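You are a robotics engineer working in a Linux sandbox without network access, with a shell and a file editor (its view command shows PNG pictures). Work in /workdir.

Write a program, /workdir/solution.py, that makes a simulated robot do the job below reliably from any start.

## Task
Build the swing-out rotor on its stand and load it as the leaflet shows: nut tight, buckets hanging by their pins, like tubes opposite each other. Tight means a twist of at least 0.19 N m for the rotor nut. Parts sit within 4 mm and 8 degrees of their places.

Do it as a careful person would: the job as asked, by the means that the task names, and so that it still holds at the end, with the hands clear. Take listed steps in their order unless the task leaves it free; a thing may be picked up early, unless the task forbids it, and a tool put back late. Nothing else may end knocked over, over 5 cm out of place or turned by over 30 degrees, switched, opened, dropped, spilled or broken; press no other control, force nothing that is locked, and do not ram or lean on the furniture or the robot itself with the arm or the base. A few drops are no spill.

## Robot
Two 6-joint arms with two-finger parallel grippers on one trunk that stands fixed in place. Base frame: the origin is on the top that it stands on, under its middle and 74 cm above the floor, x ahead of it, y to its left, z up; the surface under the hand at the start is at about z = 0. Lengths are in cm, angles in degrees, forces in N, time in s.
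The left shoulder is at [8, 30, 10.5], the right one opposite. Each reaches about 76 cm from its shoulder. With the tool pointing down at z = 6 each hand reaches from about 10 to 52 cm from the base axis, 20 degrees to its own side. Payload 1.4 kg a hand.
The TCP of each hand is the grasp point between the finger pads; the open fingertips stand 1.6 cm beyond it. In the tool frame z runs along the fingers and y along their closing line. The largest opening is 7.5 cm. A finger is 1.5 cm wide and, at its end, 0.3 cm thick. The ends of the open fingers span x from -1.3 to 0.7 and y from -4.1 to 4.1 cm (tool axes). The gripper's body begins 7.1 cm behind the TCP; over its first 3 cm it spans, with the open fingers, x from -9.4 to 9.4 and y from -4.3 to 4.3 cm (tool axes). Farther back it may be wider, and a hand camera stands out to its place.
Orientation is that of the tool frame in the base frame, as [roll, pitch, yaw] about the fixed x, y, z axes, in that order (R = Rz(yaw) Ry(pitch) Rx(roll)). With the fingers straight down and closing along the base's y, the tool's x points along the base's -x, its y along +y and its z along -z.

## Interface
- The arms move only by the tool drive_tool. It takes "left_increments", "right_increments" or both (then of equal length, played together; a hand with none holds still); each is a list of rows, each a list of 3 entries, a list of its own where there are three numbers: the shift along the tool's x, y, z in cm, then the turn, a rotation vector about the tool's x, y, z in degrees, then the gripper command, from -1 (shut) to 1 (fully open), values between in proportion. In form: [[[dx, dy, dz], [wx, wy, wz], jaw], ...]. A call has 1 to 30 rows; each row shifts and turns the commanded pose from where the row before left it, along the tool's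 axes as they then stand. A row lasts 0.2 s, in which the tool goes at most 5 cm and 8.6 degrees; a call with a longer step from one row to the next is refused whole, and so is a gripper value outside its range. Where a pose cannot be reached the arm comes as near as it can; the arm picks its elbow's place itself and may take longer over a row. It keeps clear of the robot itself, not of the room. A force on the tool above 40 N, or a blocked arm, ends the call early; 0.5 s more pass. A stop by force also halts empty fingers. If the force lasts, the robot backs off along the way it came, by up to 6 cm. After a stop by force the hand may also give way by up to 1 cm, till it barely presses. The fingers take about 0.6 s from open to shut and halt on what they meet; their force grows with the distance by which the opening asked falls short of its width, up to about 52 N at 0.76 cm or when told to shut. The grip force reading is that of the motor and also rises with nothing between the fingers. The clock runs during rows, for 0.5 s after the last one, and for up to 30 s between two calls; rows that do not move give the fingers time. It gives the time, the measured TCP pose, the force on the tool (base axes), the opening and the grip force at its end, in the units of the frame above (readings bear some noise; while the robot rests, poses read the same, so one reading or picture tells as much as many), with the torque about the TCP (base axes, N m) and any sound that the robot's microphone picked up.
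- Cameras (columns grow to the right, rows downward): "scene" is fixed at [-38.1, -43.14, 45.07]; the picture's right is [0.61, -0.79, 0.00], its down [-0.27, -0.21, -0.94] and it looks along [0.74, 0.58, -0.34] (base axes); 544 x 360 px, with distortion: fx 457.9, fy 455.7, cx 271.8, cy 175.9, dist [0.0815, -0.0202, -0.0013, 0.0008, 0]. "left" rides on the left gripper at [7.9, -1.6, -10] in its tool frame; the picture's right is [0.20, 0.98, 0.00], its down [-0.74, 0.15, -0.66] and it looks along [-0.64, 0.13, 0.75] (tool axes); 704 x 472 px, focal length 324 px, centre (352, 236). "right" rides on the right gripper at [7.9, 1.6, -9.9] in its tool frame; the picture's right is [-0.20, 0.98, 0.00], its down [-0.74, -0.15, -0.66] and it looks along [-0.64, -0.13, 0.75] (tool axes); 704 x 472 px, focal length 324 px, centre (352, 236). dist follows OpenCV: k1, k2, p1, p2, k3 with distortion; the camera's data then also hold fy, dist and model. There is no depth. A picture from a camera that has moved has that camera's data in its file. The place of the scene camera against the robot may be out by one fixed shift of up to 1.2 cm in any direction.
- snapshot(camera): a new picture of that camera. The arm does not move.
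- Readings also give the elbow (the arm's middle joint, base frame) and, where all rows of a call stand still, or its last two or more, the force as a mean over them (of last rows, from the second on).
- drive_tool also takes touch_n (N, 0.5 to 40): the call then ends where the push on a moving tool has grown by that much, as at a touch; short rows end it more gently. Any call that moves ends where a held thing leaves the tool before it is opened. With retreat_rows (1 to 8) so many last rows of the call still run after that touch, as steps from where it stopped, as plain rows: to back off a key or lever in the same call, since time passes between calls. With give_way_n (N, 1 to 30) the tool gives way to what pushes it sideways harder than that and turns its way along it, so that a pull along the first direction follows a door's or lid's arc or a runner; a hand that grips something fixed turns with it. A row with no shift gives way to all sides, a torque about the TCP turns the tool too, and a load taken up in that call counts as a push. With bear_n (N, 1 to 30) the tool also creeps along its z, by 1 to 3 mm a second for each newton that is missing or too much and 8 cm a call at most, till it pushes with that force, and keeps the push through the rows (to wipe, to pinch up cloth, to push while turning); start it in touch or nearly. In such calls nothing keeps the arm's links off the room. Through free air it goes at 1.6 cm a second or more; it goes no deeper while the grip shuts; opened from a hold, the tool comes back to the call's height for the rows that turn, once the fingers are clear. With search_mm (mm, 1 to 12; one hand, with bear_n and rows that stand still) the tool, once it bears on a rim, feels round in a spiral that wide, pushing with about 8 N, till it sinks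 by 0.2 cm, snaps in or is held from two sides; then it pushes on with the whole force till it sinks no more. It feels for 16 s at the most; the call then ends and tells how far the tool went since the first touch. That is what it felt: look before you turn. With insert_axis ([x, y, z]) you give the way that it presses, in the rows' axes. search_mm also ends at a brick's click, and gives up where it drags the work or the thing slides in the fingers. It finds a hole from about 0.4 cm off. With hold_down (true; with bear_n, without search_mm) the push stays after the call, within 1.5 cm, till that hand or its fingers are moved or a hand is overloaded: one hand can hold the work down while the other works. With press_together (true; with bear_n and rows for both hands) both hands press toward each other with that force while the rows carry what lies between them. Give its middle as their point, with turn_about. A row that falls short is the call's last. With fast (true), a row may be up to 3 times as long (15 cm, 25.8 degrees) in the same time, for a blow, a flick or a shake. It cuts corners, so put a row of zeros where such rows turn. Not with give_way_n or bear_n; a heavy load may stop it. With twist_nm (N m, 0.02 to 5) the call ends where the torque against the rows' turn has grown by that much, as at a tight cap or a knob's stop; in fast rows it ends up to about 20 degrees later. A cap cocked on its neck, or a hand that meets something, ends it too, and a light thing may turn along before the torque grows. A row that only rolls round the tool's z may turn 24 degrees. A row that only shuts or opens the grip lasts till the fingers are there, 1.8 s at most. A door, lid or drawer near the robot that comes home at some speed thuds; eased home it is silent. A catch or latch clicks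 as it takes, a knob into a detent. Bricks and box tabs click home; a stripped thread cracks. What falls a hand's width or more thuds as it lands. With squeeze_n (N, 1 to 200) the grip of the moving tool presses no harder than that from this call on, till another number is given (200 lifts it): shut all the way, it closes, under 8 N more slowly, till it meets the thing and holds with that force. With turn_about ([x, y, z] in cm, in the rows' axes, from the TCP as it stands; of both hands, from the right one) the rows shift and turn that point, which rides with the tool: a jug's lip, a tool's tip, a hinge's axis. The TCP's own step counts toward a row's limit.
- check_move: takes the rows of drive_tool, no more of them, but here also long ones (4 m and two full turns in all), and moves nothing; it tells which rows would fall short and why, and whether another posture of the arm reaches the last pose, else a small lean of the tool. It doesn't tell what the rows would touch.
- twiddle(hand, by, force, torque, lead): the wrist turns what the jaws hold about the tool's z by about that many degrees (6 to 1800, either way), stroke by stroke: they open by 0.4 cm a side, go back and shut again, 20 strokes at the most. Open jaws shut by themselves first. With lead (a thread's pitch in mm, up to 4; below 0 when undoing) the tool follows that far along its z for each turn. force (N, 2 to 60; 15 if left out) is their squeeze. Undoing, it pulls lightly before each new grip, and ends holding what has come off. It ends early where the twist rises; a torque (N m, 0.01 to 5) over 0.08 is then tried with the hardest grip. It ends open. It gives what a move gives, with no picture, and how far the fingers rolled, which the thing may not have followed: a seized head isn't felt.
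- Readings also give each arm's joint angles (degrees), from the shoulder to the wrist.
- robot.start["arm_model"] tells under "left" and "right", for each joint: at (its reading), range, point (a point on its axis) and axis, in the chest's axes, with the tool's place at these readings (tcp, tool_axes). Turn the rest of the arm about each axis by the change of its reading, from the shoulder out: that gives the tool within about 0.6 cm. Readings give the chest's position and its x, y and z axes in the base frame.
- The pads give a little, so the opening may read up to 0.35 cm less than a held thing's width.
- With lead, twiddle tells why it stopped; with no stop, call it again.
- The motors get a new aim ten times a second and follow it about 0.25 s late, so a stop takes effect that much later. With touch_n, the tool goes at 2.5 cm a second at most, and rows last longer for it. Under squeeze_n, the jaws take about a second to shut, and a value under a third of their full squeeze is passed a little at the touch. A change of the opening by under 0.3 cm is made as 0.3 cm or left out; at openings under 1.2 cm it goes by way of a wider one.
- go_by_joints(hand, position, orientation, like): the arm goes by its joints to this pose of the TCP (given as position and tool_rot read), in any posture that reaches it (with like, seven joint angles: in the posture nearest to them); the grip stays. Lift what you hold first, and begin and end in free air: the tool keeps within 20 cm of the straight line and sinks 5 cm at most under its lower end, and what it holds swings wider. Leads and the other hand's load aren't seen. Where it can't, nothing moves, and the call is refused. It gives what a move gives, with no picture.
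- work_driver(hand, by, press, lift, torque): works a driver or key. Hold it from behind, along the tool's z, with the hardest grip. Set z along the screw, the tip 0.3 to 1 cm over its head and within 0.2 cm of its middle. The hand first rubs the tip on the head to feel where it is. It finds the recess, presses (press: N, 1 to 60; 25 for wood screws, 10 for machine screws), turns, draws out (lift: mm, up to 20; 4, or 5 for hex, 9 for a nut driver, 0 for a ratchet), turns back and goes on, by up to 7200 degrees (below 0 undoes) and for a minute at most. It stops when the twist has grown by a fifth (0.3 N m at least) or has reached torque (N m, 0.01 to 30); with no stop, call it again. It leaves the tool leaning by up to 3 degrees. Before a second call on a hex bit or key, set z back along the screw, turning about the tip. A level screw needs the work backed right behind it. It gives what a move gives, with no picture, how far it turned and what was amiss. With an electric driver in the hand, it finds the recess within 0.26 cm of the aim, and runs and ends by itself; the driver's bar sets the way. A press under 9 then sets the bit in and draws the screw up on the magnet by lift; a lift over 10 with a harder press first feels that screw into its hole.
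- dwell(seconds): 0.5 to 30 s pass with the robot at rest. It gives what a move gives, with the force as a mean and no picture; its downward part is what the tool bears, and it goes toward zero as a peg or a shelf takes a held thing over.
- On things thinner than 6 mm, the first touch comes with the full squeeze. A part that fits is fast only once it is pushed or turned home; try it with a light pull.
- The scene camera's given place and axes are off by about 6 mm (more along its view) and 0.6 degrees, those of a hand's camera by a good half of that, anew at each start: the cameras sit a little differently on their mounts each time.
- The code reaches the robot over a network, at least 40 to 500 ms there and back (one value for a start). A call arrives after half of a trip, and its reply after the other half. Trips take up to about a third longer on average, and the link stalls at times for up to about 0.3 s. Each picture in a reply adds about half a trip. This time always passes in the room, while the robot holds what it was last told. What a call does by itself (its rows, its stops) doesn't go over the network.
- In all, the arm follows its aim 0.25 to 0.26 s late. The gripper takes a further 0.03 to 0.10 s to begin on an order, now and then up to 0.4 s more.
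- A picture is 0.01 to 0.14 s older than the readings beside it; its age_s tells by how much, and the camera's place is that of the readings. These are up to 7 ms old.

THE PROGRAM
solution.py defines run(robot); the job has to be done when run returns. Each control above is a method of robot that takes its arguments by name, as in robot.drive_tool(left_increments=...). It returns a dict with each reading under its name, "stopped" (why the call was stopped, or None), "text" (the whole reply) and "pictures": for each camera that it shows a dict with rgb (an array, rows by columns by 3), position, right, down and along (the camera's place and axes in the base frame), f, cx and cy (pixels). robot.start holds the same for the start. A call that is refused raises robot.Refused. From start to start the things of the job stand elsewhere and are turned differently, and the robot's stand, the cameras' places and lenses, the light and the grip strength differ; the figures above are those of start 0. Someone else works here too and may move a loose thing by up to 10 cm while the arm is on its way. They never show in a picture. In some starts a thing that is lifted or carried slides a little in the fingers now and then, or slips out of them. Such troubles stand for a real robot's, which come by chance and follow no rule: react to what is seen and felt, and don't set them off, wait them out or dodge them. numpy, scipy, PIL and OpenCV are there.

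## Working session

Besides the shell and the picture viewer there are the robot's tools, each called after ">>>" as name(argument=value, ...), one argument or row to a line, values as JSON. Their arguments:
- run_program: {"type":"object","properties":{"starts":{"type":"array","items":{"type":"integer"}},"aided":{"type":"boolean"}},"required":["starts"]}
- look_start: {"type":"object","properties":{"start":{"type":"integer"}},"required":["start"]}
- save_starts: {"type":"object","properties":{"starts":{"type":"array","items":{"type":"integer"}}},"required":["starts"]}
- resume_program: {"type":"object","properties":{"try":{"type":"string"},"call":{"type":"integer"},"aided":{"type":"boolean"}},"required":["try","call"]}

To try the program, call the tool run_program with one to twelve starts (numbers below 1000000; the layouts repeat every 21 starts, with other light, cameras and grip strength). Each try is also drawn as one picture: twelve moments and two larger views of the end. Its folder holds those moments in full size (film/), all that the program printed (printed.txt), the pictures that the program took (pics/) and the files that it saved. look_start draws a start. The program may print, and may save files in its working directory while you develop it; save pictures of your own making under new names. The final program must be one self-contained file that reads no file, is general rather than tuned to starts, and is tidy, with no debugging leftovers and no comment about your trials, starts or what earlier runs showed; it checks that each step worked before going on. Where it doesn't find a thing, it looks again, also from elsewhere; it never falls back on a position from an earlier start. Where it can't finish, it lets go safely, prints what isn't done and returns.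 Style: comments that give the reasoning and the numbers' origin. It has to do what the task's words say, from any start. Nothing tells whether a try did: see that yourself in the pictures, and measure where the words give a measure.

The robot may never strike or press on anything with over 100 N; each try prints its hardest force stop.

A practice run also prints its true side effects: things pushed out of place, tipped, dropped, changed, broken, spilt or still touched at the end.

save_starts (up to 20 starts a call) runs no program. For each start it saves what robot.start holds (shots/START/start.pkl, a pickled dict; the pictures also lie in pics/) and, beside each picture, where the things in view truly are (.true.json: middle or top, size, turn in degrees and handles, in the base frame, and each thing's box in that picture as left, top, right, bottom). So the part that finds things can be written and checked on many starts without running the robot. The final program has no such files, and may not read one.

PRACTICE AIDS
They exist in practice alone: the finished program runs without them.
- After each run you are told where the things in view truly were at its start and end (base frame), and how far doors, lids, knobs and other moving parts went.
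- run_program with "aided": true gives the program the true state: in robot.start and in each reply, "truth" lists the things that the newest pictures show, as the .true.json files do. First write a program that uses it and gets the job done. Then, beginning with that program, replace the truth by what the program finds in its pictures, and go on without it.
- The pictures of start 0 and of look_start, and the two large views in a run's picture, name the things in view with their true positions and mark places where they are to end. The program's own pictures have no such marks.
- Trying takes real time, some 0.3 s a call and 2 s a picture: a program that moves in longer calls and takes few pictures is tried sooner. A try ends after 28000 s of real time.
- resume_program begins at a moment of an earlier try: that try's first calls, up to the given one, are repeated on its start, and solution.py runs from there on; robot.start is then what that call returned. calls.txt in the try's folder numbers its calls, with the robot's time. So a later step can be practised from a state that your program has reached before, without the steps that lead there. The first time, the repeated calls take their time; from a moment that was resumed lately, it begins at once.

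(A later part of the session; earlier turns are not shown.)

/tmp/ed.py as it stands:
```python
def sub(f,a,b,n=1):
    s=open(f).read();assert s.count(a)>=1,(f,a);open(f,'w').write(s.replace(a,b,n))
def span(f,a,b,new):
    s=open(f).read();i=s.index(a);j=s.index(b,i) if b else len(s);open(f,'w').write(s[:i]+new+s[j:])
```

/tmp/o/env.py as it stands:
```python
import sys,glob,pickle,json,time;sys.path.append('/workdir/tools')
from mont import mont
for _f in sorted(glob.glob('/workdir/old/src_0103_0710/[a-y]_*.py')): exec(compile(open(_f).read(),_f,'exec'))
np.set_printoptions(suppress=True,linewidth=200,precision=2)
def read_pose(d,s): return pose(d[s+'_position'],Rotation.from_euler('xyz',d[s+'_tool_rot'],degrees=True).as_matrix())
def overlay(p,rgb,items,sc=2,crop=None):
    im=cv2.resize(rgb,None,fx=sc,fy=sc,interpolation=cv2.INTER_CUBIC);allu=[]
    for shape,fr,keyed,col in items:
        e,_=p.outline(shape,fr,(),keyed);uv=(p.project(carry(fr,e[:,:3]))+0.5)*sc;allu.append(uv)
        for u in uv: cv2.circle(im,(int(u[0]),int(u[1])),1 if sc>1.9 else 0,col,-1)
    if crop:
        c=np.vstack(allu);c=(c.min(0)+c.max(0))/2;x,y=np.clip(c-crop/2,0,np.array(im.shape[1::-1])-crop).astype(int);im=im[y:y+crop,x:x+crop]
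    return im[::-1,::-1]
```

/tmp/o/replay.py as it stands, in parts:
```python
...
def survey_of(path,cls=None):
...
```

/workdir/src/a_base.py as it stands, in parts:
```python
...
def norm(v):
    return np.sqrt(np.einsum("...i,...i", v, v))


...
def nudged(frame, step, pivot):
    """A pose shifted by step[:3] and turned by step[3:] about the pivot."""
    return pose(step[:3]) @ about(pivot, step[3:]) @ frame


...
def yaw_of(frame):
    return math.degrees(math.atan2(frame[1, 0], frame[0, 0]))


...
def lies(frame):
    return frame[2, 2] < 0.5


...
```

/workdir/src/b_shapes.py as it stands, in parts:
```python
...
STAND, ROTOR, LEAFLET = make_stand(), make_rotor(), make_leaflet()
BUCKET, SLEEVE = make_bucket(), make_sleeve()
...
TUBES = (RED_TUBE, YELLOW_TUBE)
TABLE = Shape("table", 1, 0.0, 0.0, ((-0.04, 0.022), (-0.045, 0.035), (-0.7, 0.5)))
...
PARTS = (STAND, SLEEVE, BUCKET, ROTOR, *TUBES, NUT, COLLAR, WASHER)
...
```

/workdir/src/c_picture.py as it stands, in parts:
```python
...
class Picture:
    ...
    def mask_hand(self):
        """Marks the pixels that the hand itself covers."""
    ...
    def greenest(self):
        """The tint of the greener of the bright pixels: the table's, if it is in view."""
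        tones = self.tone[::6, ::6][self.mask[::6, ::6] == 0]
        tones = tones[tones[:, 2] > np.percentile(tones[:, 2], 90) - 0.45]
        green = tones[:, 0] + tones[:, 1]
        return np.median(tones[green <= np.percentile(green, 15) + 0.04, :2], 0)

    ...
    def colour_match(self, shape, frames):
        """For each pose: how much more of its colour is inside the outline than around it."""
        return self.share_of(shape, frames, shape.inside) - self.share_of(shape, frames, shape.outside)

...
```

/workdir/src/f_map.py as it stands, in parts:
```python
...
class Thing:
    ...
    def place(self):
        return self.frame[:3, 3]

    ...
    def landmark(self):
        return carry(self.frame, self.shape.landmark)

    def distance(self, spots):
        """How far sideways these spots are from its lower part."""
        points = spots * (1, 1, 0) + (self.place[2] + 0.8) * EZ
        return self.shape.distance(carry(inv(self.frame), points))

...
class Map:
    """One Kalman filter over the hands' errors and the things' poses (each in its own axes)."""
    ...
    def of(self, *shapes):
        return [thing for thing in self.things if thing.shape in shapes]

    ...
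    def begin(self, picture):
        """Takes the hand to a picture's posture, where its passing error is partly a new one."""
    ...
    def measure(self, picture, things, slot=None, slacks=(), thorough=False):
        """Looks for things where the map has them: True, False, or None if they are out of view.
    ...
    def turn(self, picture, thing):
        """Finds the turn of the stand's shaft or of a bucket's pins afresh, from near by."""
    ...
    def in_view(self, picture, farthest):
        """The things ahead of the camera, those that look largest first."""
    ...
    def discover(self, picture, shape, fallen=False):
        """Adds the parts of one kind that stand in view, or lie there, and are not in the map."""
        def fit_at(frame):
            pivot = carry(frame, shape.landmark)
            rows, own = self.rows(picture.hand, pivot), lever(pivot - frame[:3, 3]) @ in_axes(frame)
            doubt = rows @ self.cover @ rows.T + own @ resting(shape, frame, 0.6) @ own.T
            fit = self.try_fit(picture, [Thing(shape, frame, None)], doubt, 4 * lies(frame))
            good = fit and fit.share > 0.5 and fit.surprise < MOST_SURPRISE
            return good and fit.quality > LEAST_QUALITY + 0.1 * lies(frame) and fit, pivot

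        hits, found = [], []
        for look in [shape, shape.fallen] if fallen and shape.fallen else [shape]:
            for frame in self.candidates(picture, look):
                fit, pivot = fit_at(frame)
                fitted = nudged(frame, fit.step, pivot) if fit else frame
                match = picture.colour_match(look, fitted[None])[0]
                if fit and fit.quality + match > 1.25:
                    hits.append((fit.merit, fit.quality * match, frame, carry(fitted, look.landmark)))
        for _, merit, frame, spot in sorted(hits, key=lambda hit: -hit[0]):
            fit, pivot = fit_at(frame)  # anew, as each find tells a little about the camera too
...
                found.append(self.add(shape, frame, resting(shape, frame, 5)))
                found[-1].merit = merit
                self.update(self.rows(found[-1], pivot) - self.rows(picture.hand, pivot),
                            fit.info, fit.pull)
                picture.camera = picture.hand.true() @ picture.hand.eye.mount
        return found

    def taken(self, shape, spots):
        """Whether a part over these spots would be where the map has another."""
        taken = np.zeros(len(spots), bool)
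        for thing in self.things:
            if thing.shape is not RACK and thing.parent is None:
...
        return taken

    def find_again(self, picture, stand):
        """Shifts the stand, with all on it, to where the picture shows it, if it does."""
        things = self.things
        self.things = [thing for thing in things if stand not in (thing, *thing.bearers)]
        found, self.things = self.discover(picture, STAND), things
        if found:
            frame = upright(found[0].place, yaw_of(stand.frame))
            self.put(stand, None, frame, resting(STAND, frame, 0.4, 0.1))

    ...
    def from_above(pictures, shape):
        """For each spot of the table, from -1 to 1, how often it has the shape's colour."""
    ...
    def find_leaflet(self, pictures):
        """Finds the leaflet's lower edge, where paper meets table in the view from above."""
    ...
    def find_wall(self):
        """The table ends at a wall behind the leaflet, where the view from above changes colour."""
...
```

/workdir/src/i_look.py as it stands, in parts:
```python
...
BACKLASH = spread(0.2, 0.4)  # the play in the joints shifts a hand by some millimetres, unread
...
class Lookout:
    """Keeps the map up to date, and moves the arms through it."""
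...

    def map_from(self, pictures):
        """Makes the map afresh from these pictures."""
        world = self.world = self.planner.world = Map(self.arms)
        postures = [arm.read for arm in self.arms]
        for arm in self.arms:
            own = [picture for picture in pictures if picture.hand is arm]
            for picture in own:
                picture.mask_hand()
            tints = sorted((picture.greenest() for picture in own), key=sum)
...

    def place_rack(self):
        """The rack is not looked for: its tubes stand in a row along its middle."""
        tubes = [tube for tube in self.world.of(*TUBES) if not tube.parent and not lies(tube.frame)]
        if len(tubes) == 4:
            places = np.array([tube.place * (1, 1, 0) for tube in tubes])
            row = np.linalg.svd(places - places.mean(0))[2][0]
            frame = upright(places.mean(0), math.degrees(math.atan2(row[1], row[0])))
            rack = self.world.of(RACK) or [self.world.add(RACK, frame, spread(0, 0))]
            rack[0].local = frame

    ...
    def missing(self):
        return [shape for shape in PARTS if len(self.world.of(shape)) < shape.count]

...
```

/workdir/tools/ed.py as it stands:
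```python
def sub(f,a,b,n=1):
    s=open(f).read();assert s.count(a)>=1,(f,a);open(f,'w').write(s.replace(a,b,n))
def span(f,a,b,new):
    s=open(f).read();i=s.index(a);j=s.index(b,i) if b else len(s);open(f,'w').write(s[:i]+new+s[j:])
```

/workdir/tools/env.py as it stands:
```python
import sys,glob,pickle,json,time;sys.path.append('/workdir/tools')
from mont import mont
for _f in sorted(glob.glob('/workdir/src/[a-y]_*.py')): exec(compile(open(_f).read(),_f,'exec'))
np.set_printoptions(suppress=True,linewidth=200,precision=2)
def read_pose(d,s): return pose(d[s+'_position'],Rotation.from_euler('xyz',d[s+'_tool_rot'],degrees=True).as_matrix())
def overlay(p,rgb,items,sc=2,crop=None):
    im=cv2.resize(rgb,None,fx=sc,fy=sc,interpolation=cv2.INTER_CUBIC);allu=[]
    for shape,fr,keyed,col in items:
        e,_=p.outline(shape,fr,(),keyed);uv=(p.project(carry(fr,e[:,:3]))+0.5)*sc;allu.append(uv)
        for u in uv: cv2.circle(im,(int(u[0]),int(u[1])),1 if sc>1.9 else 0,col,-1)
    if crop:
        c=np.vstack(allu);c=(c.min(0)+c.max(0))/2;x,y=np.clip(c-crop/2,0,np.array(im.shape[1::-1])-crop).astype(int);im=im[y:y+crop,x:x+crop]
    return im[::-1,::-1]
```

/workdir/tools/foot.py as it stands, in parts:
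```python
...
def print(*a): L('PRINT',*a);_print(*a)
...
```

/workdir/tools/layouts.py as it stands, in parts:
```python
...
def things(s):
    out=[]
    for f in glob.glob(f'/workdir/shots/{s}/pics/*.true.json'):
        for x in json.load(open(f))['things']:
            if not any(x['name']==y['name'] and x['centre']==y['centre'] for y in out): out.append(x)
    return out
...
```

View /workdir/pics/a.png

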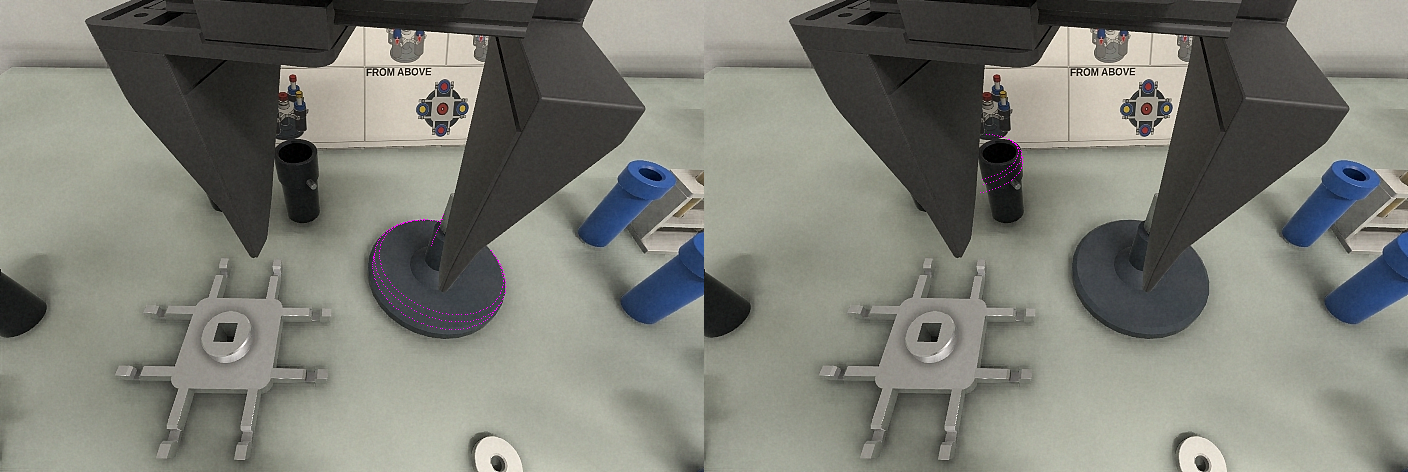

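```bash
cd /workdir && python3 - <<'E'
exec(open('/workdir/tools/ed.py').read())
F,I='src/f_map.py','src/i_look.py'
sub(F,'def fit_at(frame):','def fit_at(frame, restarts):')
sub(F,'doubt, 4 * lies(frame))','doubt, restarts)')
sub(F,'''                fit, pivot = fit_at(frame)
''','''                fit, pivot = fit_at(frame, 4 * lies(frame))
''')
sub(F,'''            fit, pivot = fit_at(frame)  # anew, as each find tells a little about the camera too
            if fit and not self.taken(shape, spot[None])[0]:
''','''            if self.taken(shape, spot[None])[0]:
                continue
            fit, pivot = fit_at(frame, 8)  # anew, as each find tells a little about the camera too
            if fit and not self.taken(shape, (pivot + fit.step[:3])[None])[0]:
''')
span(I,'    def map_from(','    def place_rack','''    def go_through(self, pictures, shapes):
        """Measures the known things in these pictures, and adds those of these kinds that are new."""
        world = self.world
        for thing in world.things:
            thing.merit = 0.0
        for picture in pictures:
            world.begin(picture)
            for thing in world.in_view(picture, 75):
                seen = world.measure(picture, [thing], picture.hand.rest, [BACKLASH])
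                thing.merit += 0 if seen is None else 1 if seen else -0.7
                if seen and not shapes:
                    world.turn(picture, thing)
            for shape in shapes:
                world.discover(picture, shape)
            picture.colours.clear()
        for shape in PARTS:
            for rank, thing in enumerate(sorted(world.of(shape), key=lambda thing: -thing.merit)):
                if thing.merit <= 0 or rank >= shape.count + bool(shapes):
                    world.things.remove(thing)

    def learn_errors(self, pictures):
        """Begins a map with the parts that can't be mistaken. Tells how well the pictures agree."""
        self.world = self.planner.world = Map(self.arms)
        self.go_through(pictures, (SLEEVE, BUCKET, STAND))
        return sum(thing.merit - 1 for thing in self.world.things)

    def map_from(self, pictures):
        """Makes the map afresh from these pictures."""
        postures = [arm.read for arm in self.arms]
        for arm in self.arms:
            own = [picture for picture in pictures if picture.hand is arm]
            for picture in own:
                picture.mask_hand()
            tints = sorted((picture.greenest() for picture in own), key=sum)
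            arm.eye.table_tint = np.median(tints[:len(tints) * 2 // 3], 0)
        # A wrong fit among the first would mislead all later ones, so several orders are tried.
        orders = [pictures, pictures[::-1], pictures[1::2] + pictures[::2]]
        self.learn_errors(max(orders, key=self.learn_errors))
        world = self.world
        world.things.clear()
        world.find_leaflet(pictures)
        self.go_through(pictures, PARTS)
        self.go_through(pictures, ())
        self.place_rack()
        world.table = world.from_above(pictures, TABLE)
        world.find_wall()
        for arm, read in zip(self.arms, postures):
            arm.read = read

''')
E
cat > /tmp/sv2.py <<'E'
exec(open('/workdir/tools/replay.py').read().split("if __name__")[0])
_l=Lookout.learn_errors;S=[]
def l(s,p): r=_l(s,p);S.append(round(r));return r
Lookout.learn_errors=l
for f in sys.argv[1:]:
    S.clear();t0=time.time();J,pics,th=survey_of(f+'/log.pkl');w=J.world.wall
    print(f[-11:],S,round(sum(t.merit for t in J.world.things)),[s.name for s in J.missing()],'leaf'*(not J.world.of(LEAFLET)),w is not None and '%.0f %.1f'%(yaw_of(w),w[:3,3]@w[:3,1]),'%.0fs'%(time.time()-t0),flush=True)
E
python3 /tmp/sv2.py runs/030_start49 runs/030_start50 runs/030_start51 runs/026_start[1-6] runs/021_start0 > /tmp/a.txt 2>&1 & python3 /tmp/sv2.py runs/030_start52 runs/030_start53 runs/030_start54 runs/015_start3[3-9] runs/015_start40 2>&1 ; wait; cat /tmp/a.txt
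```

```text
030_start52 [34, 48, 45, 48] 106 []  -90 80.0 33s
030_start53 [34, 38, 35, 38] 103 []  -133 64.2 33s
030_start54 [41, 44, 42, 44] 107 []  -90 75.4 36s
015_start33 [46, 46, 45, 46] 109 []  -89 75.3 35s
015_start34 [45, 45, 43, 45] 108 []  -90 80.4 36s
015_start35 [40, 42, 39, 42] 109 ['red tube']  -90 79.3 36s
015_start36 [42, 43, 40, 43] 101 []  -90 80.1 39s
015_start37 [35, 44, 36, 45] 98 ['collar']  -90 80.0 37s
015_start38 [40, 43, 45, 44] 120 []  -89 79.9 37s
015_start39 [48, 43, 48, 48] 106 []  -91 79.8 36s
015_start40 [38, 42, 35, 42] 118 []  -90 79.4 23s
030_start49 [52, 50, 52, 52] 112 []  -89 75.1 36s
030_start50 [40, 12, 43, 42] 102 []  -137 58.6 34s
030_start51 [39, 37, 41, 41] 120 []  -90 79.7 38s
/026_start1 [51, 51, 50, 51] 117 []  -91 80.5 34s
/026_start2 [30, 36, 34, 36] 104 []  -91 70.1 34s
/026_start3 [52, 49, 23, 51] 107 ['yellow tube']  -90 74.9 40s
/026_start4 [46, 49, 41, 49] 109 []  -89 80.3 36s
/026_start5 [45, 44, 47, 47] 108 []  -90 79.7 35s
/026_start6 [34, 13, 37, 37] 100 []  -90 80.0 36s
/021_start0 [42, 44, 44, 44] 105 []  -91 79.7 35s
```

```bash
cd /workdir && cat > /tmp/t.py <<'E'
exec(open('/workdir/tools/replay.py').read().split("if __name__")[0])
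_d=Map.discover;SH=TUBES[int(sys.argv[2])]
def d(self,p,sh,**k):
    r=_d(self,p,sh,**k)
    if sh is SH and r: print(p.hand.side,[(t.place[:2].round(1).tolist(),t.landmark[:2].round(1).tolist(),round(float(t.merit),1)) for t in self.of(sh)])
    return r
Map.discover=d
J,pics,th=survey_of(sys.argv[1]+'/log.pkl')
print([(t.shape.name,t.place.round(1).tolist(),round(t.merit)) for t in J.world.of(*TUBES)])
E
python3 /tmp/t.py runs/026_start3 1 > /tmp/a.txt & python3 /tmp/t.py runs/015_start35 0; wait; cat /tmp/a.txt
```

```text
right [([40.3, -8.4], [40.3, -8.5], 0.9)]
[('yellow tube', [40.6, 4.7, 0.6], 8), ('yellow tube', [40.5, 0.3, 0.6], 8), ('red tube', [40.4, -8.5, 0.6], 6)]
right [([37.9, -11.2], [37.7, -11.2], 0.9)]
[('red tube', [37.4, -15.4, 0.6], 5), ('yellow tube', [37.7, -11.1, 0.6], 6), ('red tube', [37.3, -20.0, 0.6], 4)]
```

```bash
cd /workdir && cat > /tmp/t.py <<'E'
exec(open('/workdir/tools/replay.py').read().split("if __name__")[0])
_t=Map.try_fit;SH=TUBES[int(sys.argv[2])];P=np.array(eval(sys.argv[3]));ims=[]
def t(self,p,ts,doubt,r=0):
    f=_t(self,p,ts,doubt,r)
    if f and ts[0].shape is SH and ts[0].slot is None and norm(ts[0].place[:2]-P)<1.6:
        fr=nudged(ts[0].frame,f.step,ts[0].landmark)
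        print(p.hand.side,r,ts[0].place.round(1),f.step.round(1),'q%.2f s%.2f x%.0f m%.2f'%(f.quality,f.share,f.surprise,f.merit),p.colour_match(ts[0].shape,fr[None]))
    return f
Map.try_fit=t
J,pics,th=survey_of(sys.argv[1]+'/log.pkl')
E
python3 /tmp/t.py runs/026_start3 1 37.9,-6.7 > /tmp/a.txt & python3 /tmp/t.py runs/015_start35 0 40.4,-4.1; wait; cat /tmp/a.txt
```

```text
left 0 [40.2 -4.2  0.6] [-0.1  0.3  0.1  0.6 -0.8 -0.1] q0.96 s0.50 x1 m1.02 [1.]
right 0 [39.5 -4.5  0.6] [ 0.6  0.3  0.1 -0.2  0.1 -0.2] q0.97 s0.69 x2 m1.17 [1.]
left 0 [39.5 -3.2  0.6] [ 0.6 -0.5  0.2  0.3 -0.4 -0.6] q0.89 s0.70 x4 m1.06 [0.95]
right 0 [39.5 -5.   0.6] [ 0.8  0.9  0.  -0.1 -1.1  0.7] q0.93 s0.68 x5 m1.12 [1.]
right 0 [39.  -4.5  0.6] [ 1.1  0.3 -0.4 -1.3 -0.1  0.1] q0.94 s0.69 x4 m1.09 [1.]
right 0 [38.5 -6.5  0.6] [-0.5 -0.  -0.1  0.2 -0.5  0. ] q0.96 s0.70 x1 m1.18 [1.]
right 0 [38.5 -6.   0.6] [-0.8 -0.7 -0.   0.2 -0.1 -0. ] q0.98 s0.69 x3 m1.18 [1.]
left 0 [38.  -8.   0.6] [-0.4  1.1  0.  -0.6  0.3 -0.2] q0.92 s0.56 x3 m1.07 [1.]
right 0 [38.5 -6.   0.6] [-0.8 -0.6 -0.1  0.8 -0.2  5.3] q0.95 s0.68 x3 m1.18 [1.]
right 0 [38.5 -6.5  0.6] [-0.3 -0.  -0.3  0.5 -1.4 -0. ] q0.95 s0.69 x4 m1.12 [1.]
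```

```bash
cd /workdir && python3 - <<'E'
exec(open('/workdir/tools/ed.py').read())
F,I='src/f_map.py','src/i_look.py'
span(F,'    def taken(','    def find_again','''    def taken(self, shape, spots, merit=1.0):
        """Whether the map has a like part over these spots, or another that is surer."""
        taken = np.zeros(len(spots), bool)
        for thing in self.things:
            sure = thing.merit >= merit or thing.shape.name in (shape.name, LEAFLET.name)
            if sure and thing.parent is None:
                taken |= thing.distance(spots) < 0.7 + 0.4 * min(shape.radius, 6)
        return taken

''')
sub(F,'self.taken(shape, spot[None])[0]','self.taken(shape, spot[None], merit)[0]')
sub(F,'(pivot + fit.step[:3])[None])[0]','(pivot + fit.step[:3])[None], merit)[0]')
E
python3 /tmp/sv2.py runs/026_start3 runs/026_start6 > /tmp/a.txt 2>&1 & python3 /tmp/sv2.py runs/015_start35 runs/015_start37 2>&1 ; wait; cat /tmp/a.txt
```

```text
015_start35 [40, 42, 39, 42] 114 []  -90 79.5 35s
015_start37 [35, 44, 36, 45] 98 ['collar']  -90 79.6 33s
/026_start3 [52, 49, 24, 51] 111 []  -90 75.0 33s
/026_start6 [34, 13, 37, 37] 100 []  -90 80.0 35s
```

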